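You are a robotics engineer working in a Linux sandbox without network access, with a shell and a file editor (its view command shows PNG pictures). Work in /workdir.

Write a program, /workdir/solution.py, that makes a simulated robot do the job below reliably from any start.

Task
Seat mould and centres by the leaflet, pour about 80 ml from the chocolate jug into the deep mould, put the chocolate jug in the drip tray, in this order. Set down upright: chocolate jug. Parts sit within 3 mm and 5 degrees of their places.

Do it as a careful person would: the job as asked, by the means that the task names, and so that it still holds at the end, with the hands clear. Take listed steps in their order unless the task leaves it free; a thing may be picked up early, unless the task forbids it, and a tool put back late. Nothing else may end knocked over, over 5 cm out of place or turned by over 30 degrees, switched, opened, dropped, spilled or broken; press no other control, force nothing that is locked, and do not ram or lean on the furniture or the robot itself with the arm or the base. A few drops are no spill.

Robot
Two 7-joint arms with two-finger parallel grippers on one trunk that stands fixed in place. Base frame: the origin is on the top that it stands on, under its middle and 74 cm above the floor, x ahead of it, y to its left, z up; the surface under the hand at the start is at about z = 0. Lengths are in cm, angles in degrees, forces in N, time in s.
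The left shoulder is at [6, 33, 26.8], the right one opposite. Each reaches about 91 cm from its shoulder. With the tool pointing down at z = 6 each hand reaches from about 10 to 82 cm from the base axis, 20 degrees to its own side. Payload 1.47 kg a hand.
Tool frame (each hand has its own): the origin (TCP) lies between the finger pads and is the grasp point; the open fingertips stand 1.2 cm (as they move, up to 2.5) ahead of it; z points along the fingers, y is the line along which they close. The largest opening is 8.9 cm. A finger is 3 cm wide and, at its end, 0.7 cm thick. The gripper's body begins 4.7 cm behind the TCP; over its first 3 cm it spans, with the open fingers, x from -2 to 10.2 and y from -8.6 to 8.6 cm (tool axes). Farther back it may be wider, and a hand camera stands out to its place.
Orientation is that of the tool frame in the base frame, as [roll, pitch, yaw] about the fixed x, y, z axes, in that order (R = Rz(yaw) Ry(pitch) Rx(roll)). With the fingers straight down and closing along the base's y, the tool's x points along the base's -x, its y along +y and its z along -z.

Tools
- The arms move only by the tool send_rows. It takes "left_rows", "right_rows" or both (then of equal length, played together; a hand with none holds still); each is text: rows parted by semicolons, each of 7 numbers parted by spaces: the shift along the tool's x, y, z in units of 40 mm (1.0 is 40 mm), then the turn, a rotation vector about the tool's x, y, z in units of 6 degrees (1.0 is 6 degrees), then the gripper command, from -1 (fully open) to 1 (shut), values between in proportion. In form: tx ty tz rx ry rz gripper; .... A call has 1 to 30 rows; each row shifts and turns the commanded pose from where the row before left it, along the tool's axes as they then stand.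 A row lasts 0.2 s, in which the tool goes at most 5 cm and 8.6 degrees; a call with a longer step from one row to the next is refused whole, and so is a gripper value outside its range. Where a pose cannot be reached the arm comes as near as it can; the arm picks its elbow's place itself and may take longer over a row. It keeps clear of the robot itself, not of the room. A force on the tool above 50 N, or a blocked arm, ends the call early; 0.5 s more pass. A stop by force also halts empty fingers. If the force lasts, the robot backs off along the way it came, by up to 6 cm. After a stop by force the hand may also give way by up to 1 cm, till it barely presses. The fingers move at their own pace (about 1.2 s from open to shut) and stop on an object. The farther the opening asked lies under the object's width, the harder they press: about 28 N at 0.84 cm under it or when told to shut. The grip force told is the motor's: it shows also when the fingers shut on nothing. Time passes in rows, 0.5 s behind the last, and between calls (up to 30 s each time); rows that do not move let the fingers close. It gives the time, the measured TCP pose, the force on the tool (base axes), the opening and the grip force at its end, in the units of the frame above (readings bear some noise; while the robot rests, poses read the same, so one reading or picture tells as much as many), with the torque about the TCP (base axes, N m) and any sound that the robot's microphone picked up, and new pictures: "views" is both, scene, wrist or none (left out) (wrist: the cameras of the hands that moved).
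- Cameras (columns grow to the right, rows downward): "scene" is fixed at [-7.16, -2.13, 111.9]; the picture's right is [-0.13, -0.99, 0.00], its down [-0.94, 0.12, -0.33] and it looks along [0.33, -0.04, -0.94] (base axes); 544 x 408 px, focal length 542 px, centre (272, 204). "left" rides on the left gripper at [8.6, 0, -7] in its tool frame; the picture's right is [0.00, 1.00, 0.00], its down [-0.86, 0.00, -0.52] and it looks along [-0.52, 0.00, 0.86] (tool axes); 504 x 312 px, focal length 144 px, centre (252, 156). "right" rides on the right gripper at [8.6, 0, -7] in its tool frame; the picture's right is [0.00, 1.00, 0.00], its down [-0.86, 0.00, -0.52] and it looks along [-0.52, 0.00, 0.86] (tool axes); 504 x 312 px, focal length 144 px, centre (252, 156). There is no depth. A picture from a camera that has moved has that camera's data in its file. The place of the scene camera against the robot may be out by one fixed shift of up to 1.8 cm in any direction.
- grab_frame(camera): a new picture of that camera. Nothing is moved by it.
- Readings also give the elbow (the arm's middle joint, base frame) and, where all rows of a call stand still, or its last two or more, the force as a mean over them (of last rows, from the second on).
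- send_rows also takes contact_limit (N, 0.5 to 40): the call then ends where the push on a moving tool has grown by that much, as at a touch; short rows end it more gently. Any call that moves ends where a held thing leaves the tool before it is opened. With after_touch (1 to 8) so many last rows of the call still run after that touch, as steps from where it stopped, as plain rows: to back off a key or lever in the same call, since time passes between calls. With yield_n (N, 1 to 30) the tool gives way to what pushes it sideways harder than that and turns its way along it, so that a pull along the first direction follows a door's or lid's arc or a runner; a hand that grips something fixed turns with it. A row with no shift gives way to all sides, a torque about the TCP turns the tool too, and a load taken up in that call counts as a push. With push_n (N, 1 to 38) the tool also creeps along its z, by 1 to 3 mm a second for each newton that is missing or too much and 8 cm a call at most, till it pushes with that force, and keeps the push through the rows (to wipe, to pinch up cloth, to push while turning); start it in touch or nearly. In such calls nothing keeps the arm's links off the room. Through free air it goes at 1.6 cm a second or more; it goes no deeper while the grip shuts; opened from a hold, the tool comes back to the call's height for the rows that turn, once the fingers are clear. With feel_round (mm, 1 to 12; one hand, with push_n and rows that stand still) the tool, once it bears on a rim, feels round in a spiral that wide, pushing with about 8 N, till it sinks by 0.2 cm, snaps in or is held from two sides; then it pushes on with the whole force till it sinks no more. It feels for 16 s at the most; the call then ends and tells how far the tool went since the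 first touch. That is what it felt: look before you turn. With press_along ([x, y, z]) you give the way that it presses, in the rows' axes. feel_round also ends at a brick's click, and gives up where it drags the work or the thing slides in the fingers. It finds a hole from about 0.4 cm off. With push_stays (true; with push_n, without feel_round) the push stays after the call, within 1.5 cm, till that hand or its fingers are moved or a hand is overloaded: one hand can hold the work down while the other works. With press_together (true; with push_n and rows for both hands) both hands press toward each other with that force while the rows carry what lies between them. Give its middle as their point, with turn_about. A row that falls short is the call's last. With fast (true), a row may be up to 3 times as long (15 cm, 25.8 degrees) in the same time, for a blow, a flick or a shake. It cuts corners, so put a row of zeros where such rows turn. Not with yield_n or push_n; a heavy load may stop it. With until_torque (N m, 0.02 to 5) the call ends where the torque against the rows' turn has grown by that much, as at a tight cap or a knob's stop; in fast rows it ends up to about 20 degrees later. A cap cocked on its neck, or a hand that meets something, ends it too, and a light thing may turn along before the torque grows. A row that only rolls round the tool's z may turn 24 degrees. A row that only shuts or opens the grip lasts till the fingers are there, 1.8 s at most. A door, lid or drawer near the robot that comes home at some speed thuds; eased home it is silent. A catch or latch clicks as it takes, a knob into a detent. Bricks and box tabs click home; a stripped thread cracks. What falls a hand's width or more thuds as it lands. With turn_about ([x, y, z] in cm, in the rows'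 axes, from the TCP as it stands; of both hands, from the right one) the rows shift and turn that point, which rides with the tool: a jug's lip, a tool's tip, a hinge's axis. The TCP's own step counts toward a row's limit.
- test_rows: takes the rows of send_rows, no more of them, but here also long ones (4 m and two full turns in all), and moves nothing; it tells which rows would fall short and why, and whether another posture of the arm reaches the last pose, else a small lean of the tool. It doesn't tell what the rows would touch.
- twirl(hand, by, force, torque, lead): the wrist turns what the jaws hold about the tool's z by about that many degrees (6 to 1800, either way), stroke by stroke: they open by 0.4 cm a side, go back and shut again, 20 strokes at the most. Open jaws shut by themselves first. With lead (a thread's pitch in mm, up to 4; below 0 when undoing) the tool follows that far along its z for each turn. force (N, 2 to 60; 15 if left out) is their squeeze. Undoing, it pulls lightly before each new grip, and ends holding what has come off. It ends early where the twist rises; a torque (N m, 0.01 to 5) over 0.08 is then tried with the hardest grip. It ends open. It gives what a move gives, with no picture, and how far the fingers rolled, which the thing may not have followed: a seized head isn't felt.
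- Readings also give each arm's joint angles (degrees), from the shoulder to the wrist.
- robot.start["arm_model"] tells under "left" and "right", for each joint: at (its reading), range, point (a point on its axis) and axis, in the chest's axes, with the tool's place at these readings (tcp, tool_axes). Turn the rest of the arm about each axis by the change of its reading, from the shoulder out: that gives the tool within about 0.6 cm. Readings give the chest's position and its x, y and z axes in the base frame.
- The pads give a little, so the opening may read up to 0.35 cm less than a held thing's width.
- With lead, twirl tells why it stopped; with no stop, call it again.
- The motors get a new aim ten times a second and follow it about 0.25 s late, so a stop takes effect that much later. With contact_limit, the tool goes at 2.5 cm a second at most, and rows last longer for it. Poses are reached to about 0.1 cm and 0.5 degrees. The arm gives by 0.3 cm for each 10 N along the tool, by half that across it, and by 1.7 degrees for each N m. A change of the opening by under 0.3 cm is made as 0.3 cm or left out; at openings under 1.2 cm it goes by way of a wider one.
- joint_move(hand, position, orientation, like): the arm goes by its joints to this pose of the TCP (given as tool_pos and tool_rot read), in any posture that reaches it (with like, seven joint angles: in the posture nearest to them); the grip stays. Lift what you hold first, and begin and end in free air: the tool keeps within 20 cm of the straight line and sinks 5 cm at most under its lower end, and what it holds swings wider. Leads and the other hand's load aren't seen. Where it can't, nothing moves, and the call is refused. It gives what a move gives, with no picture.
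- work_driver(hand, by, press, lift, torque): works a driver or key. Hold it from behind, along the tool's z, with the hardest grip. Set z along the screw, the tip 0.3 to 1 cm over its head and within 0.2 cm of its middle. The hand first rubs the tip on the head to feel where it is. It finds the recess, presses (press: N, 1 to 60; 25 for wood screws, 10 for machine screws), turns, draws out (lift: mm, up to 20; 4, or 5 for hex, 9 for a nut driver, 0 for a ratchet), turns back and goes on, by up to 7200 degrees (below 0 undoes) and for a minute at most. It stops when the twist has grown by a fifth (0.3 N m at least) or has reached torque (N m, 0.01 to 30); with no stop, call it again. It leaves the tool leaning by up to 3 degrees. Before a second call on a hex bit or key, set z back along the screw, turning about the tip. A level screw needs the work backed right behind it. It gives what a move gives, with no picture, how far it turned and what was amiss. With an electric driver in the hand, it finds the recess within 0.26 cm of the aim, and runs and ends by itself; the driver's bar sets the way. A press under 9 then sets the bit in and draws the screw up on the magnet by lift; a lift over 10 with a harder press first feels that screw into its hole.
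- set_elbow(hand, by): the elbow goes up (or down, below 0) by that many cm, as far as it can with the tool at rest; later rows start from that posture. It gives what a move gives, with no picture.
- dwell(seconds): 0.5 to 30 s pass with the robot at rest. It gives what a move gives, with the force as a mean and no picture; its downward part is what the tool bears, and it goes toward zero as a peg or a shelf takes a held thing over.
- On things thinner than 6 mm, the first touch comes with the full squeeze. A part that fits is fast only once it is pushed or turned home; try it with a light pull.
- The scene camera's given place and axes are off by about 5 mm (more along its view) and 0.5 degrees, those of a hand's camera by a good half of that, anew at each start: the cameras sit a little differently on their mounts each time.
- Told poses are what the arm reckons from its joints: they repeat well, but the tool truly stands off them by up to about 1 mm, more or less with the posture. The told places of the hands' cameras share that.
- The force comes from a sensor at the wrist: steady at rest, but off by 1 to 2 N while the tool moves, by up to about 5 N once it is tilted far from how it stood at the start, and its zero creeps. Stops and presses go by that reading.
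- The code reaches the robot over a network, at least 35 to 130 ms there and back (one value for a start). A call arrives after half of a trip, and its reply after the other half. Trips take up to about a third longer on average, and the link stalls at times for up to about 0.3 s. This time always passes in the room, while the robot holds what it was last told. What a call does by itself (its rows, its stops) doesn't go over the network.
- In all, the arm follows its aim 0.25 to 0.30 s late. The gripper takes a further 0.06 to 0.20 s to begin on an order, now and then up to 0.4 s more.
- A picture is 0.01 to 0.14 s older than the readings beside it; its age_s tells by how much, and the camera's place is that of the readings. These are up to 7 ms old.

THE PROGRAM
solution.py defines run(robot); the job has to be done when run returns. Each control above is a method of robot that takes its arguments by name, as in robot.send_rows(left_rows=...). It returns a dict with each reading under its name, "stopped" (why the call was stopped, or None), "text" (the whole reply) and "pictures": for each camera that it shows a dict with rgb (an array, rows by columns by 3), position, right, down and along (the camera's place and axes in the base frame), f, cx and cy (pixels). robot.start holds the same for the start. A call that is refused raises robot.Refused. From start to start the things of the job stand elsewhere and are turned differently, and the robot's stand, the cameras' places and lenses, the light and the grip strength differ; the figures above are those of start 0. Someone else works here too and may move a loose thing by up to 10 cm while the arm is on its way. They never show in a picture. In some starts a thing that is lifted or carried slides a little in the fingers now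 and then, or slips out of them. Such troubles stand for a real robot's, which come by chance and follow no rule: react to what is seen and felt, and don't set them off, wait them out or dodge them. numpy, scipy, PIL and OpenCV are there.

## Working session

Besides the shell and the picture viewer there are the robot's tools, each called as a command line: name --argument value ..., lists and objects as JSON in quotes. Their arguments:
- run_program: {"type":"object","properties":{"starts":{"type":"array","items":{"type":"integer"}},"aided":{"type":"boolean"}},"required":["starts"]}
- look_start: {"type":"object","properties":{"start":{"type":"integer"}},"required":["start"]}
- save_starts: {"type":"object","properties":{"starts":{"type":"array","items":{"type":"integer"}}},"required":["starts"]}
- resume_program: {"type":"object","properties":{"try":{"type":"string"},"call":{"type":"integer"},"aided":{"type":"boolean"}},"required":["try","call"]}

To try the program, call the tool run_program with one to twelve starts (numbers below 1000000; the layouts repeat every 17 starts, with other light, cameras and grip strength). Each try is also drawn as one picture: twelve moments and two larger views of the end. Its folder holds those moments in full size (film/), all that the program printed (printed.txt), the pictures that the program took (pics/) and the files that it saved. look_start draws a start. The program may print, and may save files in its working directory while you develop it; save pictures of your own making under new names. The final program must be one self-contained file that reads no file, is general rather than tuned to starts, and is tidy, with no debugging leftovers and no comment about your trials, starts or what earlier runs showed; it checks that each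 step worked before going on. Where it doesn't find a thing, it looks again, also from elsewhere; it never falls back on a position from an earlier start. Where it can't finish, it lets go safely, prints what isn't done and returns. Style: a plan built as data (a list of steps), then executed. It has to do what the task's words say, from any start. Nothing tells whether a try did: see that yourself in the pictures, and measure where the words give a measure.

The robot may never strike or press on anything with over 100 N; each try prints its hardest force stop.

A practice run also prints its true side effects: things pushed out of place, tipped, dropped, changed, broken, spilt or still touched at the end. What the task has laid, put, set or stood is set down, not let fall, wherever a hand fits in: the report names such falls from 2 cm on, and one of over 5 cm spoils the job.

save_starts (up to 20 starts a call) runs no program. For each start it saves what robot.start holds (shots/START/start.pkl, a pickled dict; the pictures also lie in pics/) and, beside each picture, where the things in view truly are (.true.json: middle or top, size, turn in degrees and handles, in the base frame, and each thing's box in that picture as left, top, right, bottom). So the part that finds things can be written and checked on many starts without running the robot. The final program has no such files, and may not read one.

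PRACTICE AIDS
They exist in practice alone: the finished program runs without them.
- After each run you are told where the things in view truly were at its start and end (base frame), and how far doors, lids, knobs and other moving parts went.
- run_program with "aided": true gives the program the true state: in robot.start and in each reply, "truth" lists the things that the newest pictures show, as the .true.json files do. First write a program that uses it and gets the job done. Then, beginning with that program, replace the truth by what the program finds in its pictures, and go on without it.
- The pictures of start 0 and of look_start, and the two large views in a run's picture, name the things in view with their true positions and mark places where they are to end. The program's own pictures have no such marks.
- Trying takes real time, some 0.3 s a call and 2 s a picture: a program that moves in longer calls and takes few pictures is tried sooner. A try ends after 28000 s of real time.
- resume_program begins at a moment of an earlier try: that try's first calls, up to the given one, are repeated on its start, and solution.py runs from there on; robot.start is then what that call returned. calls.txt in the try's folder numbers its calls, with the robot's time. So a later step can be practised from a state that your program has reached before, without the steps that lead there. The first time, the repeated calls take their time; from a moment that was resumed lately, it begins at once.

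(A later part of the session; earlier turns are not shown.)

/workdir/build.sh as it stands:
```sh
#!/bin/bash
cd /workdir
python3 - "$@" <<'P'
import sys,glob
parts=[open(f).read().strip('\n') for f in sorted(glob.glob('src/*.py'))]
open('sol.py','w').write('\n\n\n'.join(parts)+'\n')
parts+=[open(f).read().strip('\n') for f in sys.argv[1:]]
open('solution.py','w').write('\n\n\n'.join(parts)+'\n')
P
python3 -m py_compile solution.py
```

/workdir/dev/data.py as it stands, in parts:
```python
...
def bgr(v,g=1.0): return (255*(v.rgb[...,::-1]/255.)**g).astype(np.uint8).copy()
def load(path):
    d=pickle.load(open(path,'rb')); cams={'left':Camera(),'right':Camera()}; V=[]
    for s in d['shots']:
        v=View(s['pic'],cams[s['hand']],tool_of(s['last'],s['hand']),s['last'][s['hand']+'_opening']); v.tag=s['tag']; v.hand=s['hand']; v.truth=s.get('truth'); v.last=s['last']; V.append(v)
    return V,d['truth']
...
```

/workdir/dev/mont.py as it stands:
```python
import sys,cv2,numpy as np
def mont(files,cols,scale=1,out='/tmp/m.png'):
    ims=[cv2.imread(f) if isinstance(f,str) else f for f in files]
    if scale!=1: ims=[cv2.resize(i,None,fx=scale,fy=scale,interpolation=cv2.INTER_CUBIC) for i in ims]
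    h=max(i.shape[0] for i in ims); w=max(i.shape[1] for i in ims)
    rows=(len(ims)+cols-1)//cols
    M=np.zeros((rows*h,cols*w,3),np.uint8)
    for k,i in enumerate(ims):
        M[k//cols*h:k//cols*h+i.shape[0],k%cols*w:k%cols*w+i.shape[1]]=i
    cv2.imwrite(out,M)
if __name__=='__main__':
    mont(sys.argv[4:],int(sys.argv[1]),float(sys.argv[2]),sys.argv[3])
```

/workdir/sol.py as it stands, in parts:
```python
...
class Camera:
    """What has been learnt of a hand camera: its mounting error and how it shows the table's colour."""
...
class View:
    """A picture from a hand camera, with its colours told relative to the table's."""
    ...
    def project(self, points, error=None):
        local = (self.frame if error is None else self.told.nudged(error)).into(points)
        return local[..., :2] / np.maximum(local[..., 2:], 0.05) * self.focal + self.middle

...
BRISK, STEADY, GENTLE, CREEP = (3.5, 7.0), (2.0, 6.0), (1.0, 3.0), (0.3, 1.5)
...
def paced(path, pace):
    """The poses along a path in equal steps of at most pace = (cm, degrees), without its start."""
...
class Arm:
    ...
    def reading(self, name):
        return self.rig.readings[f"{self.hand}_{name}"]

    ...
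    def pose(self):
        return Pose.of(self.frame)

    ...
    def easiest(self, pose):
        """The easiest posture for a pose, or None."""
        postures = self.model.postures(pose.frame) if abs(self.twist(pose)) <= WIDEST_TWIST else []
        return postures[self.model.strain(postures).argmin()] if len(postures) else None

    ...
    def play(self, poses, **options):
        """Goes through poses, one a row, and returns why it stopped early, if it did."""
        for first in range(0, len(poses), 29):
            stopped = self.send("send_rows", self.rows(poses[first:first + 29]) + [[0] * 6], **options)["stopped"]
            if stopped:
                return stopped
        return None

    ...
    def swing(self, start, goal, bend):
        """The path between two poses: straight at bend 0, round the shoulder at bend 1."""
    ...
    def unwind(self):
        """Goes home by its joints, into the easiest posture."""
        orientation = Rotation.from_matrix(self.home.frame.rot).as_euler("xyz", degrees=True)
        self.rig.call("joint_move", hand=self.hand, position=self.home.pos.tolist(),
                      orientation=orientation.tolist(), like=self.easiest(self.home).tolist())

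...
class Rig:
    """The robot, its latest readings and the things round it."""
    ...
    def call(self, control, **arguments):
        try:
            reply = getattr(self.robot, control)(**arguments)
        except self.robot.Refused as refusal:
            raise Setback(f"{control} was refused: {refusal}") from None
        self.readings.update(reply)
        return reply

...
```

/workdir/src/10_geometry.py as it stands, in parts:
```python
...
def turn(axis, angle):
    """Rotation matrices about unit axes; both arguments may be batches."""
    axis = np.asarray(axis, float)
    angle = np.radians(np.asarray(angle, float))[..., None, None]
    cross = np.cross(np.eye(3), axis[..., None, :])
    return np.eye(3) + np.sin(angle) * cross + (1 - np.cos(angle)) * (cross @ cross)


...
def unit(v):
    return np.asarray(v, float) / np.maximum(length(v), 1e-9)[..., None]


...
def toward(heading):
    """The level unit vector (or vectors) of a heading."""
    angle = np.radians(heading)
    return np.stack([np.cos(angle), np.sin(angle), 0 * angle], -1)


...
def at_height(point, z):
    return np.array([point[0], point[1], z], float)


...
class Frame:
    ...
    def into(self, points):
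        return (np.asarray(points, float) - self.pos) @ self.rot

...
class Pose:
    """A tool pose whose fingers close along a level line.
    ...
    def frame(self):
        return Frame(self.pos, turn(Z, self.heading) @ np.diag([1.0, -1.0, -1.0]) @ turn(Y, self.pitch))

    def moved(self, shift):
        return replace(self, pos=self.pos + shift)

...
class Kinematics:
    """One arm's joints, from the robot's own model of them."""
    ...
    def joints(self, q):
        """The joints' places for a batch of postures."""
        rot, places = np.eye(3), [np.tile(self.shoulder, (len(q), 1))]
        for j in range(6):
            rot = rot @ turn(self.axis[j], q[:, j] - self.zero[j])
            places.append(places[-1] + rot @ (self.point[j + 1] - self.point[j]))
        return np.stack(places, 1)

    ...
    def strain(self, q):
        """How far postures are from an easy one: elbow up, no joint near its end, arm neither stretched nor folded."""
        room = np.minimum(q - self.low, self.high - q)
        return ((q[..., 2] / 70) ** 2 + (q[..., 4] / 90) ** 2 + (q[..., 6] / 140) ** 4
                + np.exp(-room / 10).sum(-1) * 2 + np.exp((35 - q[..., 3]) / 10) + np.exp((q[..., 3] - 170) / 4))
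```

View /workdir/runs/013_start209/film.png

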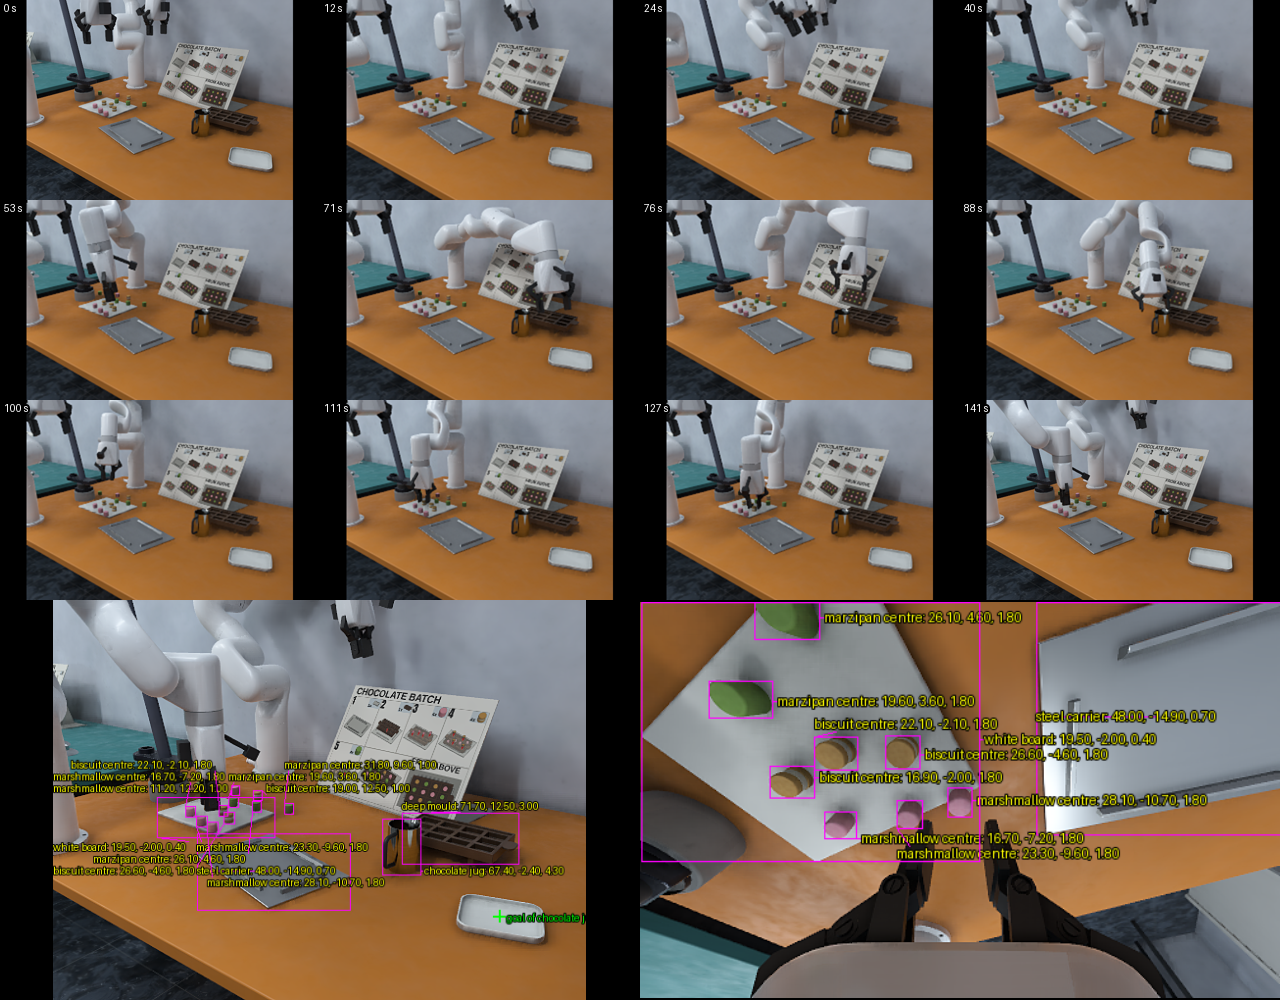

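```bash
cd /workdir && cat > dev/exp_elbow.py <<'E'
def run(robot):
    import pickle
    rig=Rig(robot); L,R=rig.arms; log=[]
    q=lambda a:np.array(a.reading('joint angles'))
    print(q(L),L.frame.pos,R.frame.pos)
    for a in rig.arms:
        a.unwind(); print(rig.readings['stopped'],a.frame.pos,rig.readings['t'])
    a=R; rng=np.random.default_rng(0)
    def jm(P,like):
        t=rig.readings['t']; q0=q(a)
        try: r=rig.call('joint_move',hand=a.hand,position=P.pos.tolist(),orientation=Rotation.from_matrix(P.frame.rot).as_euler('xyz',degrees=True).tolist(),like=like.tolist())
        except Setback as e: print(e); return
        log.append(('jm',q0,like,q(a),r['t']-t,a.frame.pos-P.pos,r['stopped']))
    def rnd():
        while True:
            az=rng.uniform(-10,60); r=rng.uniform(24,60)
            P=Pose(at_height(a.model.shoulder+r*toward(az),rng.uniform(15,22)),az+rng.uniform(-110,110),rng.choice([0,0,0,20,35,-20]))
            if P.pos[1]<0 and a.easiest(P) is not None and a.model.strain(a.easiest(P))<1.5 and P.pos[0]>25: return P
    for i in range(26):
        P=rnd()
        if i%3==0: jm(P,a.easiest(P)); continue
        if i%3==1 and i>10: P=a.pose.moved(rng.uniform(-4,4,3)*[1,1,.3])
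        poses=paced(a.swing(a.pose,P,1),BRISK if i%2 else STEADY); q0=q(a); f0=a.frame
        st=a.play(poses); log.append(('rows',q0,[(f0.pos,f0.rot)]+[(p.frame.pos,p.frame.rot) for p in poses],q(a),st))
    pickle.dump(log,open('log.pkl','wb'))
E
./build.sh dev/exp_elbow.py
```

```text
(no output)
```

run_program --starts '[209]'

```text
start 209: the program ran to its end; ended at 89 s after 30 calls; force stops 0; side effects: none; picture: runs/014_start209/film.png
truly, at the start (base frame, cm): steel carrier middle [48.0, -14.9, 0.7], turned -15.0 degrees; deep mould middle [71.7, 12.5, 3.0], turned -1.0 degrees; marshmallow centre middle [11.2, 12.2, 1.0], turned -32.0 degrees; biscuit centre middle [19.0, 12.5, 1.0], turned -99.0 degrees; marzipan centre middle [1.0, 9.1, 1.0], turned 63.0 degrees; biscuit centre middle [16.9, -2.0, 1.8], turned -2.0 degrees; marzipan centre middle [19.6, 3.6, 1.8], turned 24.0 degrees; marshmallow centre middle [16.7, -7.2, 1.8], turned -2.0 degrees; marshmallow centre middle [23.3, -9.6, 1.8], turned -55.0 degrees; marzipan centre middle [31.8, 9.6, 1.0], turned -4.0 degrees; biscuit centre middle [22.1, -2.1, 1.8], turned -2.0 degrees; marzipan centre middle [26.1, 4.6, 1.8], turned 164.0 degrees; biscuit centre middle [26.6, -4.6, 1.8], turned -106.0 degrees; marshmallow centre middle [28.1, -10.7, 1.8], turned 136.0 degrees; chocolate jug middle [67.4, -2.4, 4.3], turned -94.0 degrees; drip tray top [87.8, -7.9, 0.4], turned 17.0 degrees
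truly, at the end (base frame, cm): steel carrier middle [48.0, -14.9, 0.7], turned -15.0 degrees; deep mould middle [71.7, 12.5, 3.0], turned -1.0 degrees; marshmallow centre middle [11.2, 12.2, 1.0], turned -32.0 degrees; biscuit centre middle [19.0, 12.5, 1.0], turned -99.0 degrees; marzipan centre middle [1.0, 9.1, 1.0], turned 63.0 degrees; biscuit centre middle [16.9, -2.0, 1.8], turned -2.0 degrees; marzipan centre middle [19.6, 3.6, 1.8], turned 24.0 degrees; marshmallow centre middle [16.7, -7.2, 1.8], turned -2.0 degrees; marshmallow centre middle [23.3, -9.6, 1.8], turned -55.0 degrees; marzipan centre middle [31.8, 9.6, 1.0], turned -4.0 degrees; biscuit centre middle [22.1, -2.1, 1.8], turned -2.0 degrees; marzipan centre middle [26.1, 4.6, 1.8], turned 164.0 degrees; biscuit centre middle [26.6, -4.6, 1.8], turned -106.0 degrees; marshmallow centre middle [28.1, -10.7, 1.8], turned 136.0 degrees; chocolate jug middle [67.4, -2.4, 4.3], turned -94.0 degrees; drip tray top [87.8, -7.9, 0.4], turned 17.0 degrees
[  40.1  -21.4   -5.8  119.3   -2.1   81.9 -145. ] [36.95 12.93 34.16] [ 35.02 -17.55  33.24]
stopped (left hand): the arm was blocked (forearm on something outside); the commanded pose is now the measured one [37.88 18.89 35.27] 2.7
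None [ 34.96 -34.69  36.96] 6.2
```

```bash
cd /workdir && cat > /tmp/t2.py <<'E'
from data import *
import os
def spheres(K,q):
    rots=[np.eye(3)]
    for j in range(7): rots.append(rots[-1]@turn(K.axis[j],q[j]-K.zero[j]))
    P=K.joints(q[None])[0]; A=[rots[j]@K.axis[j] for j in range(7)]
    sh,top,el,wr,fl=P[0],P[2],P[3],P[4],P[6]
    up=unit(top-sh); fo=A[4]*np.sign(A[4]@(wr-el))
    S=[(sh+s*7.5*A[1],4.8,(0,0,255) if s>0 else (255,0,0)) for s in (1,-1)]
    S+=[(el+s*7.5*A[3],4.5,(0,0,255) if s>0 else (255,0,0)) for s in (1,-1)]
    S+=[(wr+s*5.5*A[5],4,(0,0,255) if s>0 else (255,0,0)) for s in (1,-1)]
    S+=[(el,5,(0,255,0)),(top,5,(0,255,0)),(sh+up*18,5,(0,255,0)),(wr-fo*17,4.5,(0,255,0)),(wr-fo*8,4.5,(0,255,0)),(wr,4.5,(0,255,0)),(fl,4.5,(0,255,255)),(fl-A[6]*9.7,4.5,(0,255,255))]
    return S
c=Camera();c.table=np.ones(3); ims=[]
for s in sorted(map(int,os.listdir('shots'))):
    st=pickle.load(open(f'shots/{s}/start.pkl','rb')); v=View(st['pictures']['scene'],c,None,0)
    p=v.project(np.array([st['left_elbow'],st['right_elbow']])); 
    if ((p>0)&(p<[544,408])).all(1).any() and len(ims)<6:
        im=bgr(v)
        for h in('left','right'):
            K=Kinematics(st,h)
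            for P,r,col in spheres(K,np.array(st[h+'_joint angles'])):
                z=v.frame.into(P)[2]
                if z>10: cv2.circle(im,tuple(v.project(P).astype(int)),int(r*v.focal/z),col,1)
        ims.append(im); print(s,v.frame.pos)
mont(ims,3,1.15,'/tmp/m.png')
E
./py /tmp/t2.py
```

```text
3 [-15.62   5.92 142.96]
5 [-44.17 -49.1  100.19]
10 [-72.94 192.87  86.71]
12 [  8.71  27.85 107.97]
13 [  1.75   7.16 112.67]
14 [ -5.58 -16.35 141.48]
```

View /tmp/m.png

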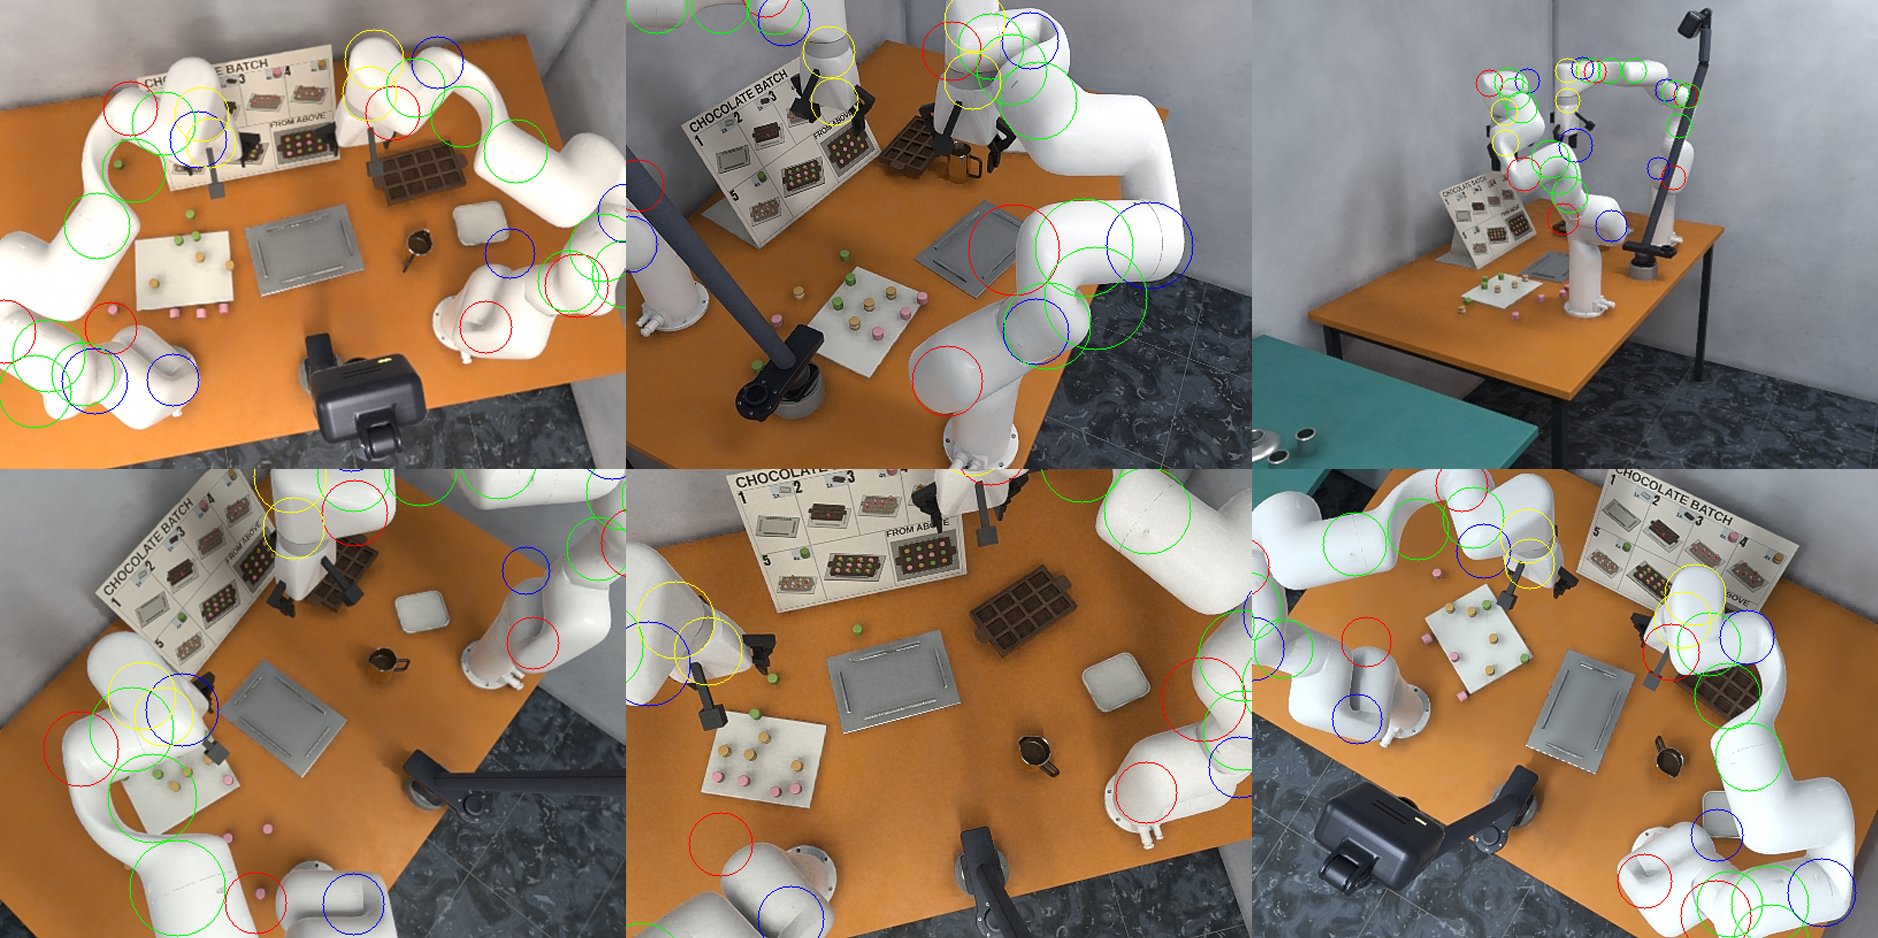

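```bash
cd /workdir && cat > /tmp/t3.py <<'E'
from data import *
st=pickle.load(open('shots/5/start.pkl','rb'));K=Kinematics(st,'right')
log=pickle.load(open('runs/014_start209/log.pkl','rb'))
def fk(q):
    rot=np.eye(3);P=[K.shoulder];A=[]
    for j in range(7):
        A.append(rot@K.axis[j]); rot=rot@turn(K.axis[j],q[j]-K.zero[j]); P.append(P[-1]+rot@((K.point[j+1] if j<6 else K.tcp)-K.point[j]))
    A=np.array(A);P=np.array(P)
    J=np.vstack([np.cross(A,P[7]-P[:7]).T*np.pi/180,A.T])
    return P[7],rot@K.rot,J,P
def track(q,fr,k=0,rest=None,W=np.ones(7)):
    q=q.copy()
    for p,R in fr:
        for it in range(3):
            p0,R0,J,_=fk(q); e=np.r_[p-p0,Rotation.from_matrix(R@R0.T).as_rotvec(degrees=True)]
            Jp=(W[:,None]*J.T)@np.linalg.inv((J*W)@J.T+1e-4*np.eye(6)); q+=Jp@e
            if k and it==0: q+=k*(np.eye(7)-Jp@J)@(rest-q)
    return q
for l in log:
    if l[0]=='jm': print('jm',np.round(l[1]).astype(int),'->',np.round(l[3]).astype(int),'miss',abs(l[2]-l[3]).max().round(1),'max dq',abs(l[1]-l[3]).max().round(),'t %.1f'%l[4],l[5],l[6])
    else:
        q=track(l[1],l[2]); print('   rows',len(l[2]),np.round(l[3]).astype(int),'pinv',np.round(q-l[3]).astype(int),'elbow err',(fk(q)[3][3]-fk(l[3])[3][3]).round(1),l[4])
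E
./py /tmp/t3.py
```

```text
jm [ -5 -49   0 137   1  77  -5] -> [ 24 -20  11 150   5  50 103] miss 1.5 max dq 108.0 t 2.9 [-0.03  0.03 -0.07] None
   rows 19 [ 48 -33  -7 149  -4  63  -6] pinv [0 0 0 0 0 0 0] elbow err [-0.  -0.1 -0. ] None
   rows 22 [ 17  -9  -6 140  -1  49  83] pinv [ 2  0 -2  0 -1  0  1] elbow err [-0.  -0.2 -0. ] None
jm [ 17  -9  -6 140  -1  49  83] -> [   3   16   21  109   24   77 -131] miss 1.2 max dq 214.0 t 5.0 [-0.05 -0.    0.  ] None
   rows 33 [ -9   8   9 114  -2  58  43] pinv [-1  0  1  0  0  0  0] elbow err [-0.1 -0.1  0. ] None
   rows 9 [  9   3  19 126 -45  29  71] pinv [0 0 0 0 0 0 0] elbow err [ 0.1  0.  -0. ] None
jm [  9   3  19 126 -45  29  71] -> [ 13  -9   2 143 -17  29  39] miss 1.1 max dq 32.0 t 1.6 [-0.08 -0.02  0.03] None
   rows 10 [ 30 -29  21 148  11  60  82] pinv [ 1  0 -1  0  0  0  0] elbow err [-0.  -0.3 -0. ] None
   rows 8 [ 17 -23  44 140 -18  70 118] pinv [-1 -1  1  0  1  0 -1] elbow err [-0.4  0.2 -0.1] None
jm [ 17 -23  44 140 -18  70 118] -> [   7  -37  -16  162   31   55 -103] miss 0.9 max dq 221.0 t 5.2 [-0.03  0.04  0.04] None
   rows 31 [-69 -22  60 139  24  55  71] pinv [0 0 0 0 0 0 0] elbow err [ 0.   0.1 -0. ] None
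   rows 12 [-18 -57  65 153  22  48  60] pinv [-1  0  0  0  1  0 -1] elbow err [ 0.1  0.2 -0.1] None
jm [-18 -57  65 153  22  48  60] -> [ 27 -35   4 155 -20  65 -71] miss 0.2 max dq 131.0 t 3.4 [ 0.03 -0.    0.05] None
   rows 3 [ 26 -23   5 146 -20  62 -68] pinv [0 0 0 0 0 0 0] elbow err [-0.1 -0.1 -0. ] None
   rows 10 [ 38 -11  -2 139  25  48 -87] pinv [0 0 0 0 0 0 0] elbow err [0.1 0.1 0. ] None
jm [ 38 -11  -2 139  25  48 -87] -> [ 19   8   0 112   0  60 -95] miss 0.4 max dq 27.0 t 2.3 [-0.03  0.05  0.01] None
   rows 4 [  16   12   -1  106    0   62 -100] pinv [ 0  0  0 -1  0  1  0] elbow err [ 0.1  0.  -0.1] None
   rows 8 [   0  -12  -15  137   18   63 -121] pinv [0 0 0 0 0 0 0] elbow err [-0. -0. -0.] None
jm [   0  -12  -15  137   18   63 -121] -> [ 35 -22  -5 149  -3  53 -83] miss 0.8 max dq 38.0 t 1.7 [-0.06  0.08 -0.  ] None
   rows 2 [ 35 -16  -6 145  -2  51 -85] pinv [0 0 0 0 0 0 0] elbow err [-0.1 -0.1 -0. ] None
   rows 11 [  25   19  -16  100   25   71 -120] pinv [ 1  1 -2 -1  0  1  0] elbow err [ 0.2  0.3 -0.2] None
jm [  25   19  -16  100   25   71 -120] -> [ 46  -2 -17 122  -1  60  78] miss 14.5 max dq 199.0 t 4.7 [-0.02  0.05 -0.02] None
   rows 4 [ 42   0 -19 121   0  59  72] pinv [0 0 0 0 0 0 0] elbow err [-0. -0.  0.] None
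   rows 14 [ 23   6 -29 121   3  54 -48] pinv [ 2  0 -2  0  0  0  0] elbow err [-0.1  0.1  0. ] None
jm [ 23   6 -29 121   3  54 -48] -> [ 12 -10   8 129   1  61 -62] miss 1.1 max dq 36.0 t 1.8 [-0.02  0.04 -0.01] None
   rows 3 [ 15  -8  11 128   2  60 -56] pinv [0 0 0 0 0 0 0] elbow err [-0.1 -0.   0. ] None
```

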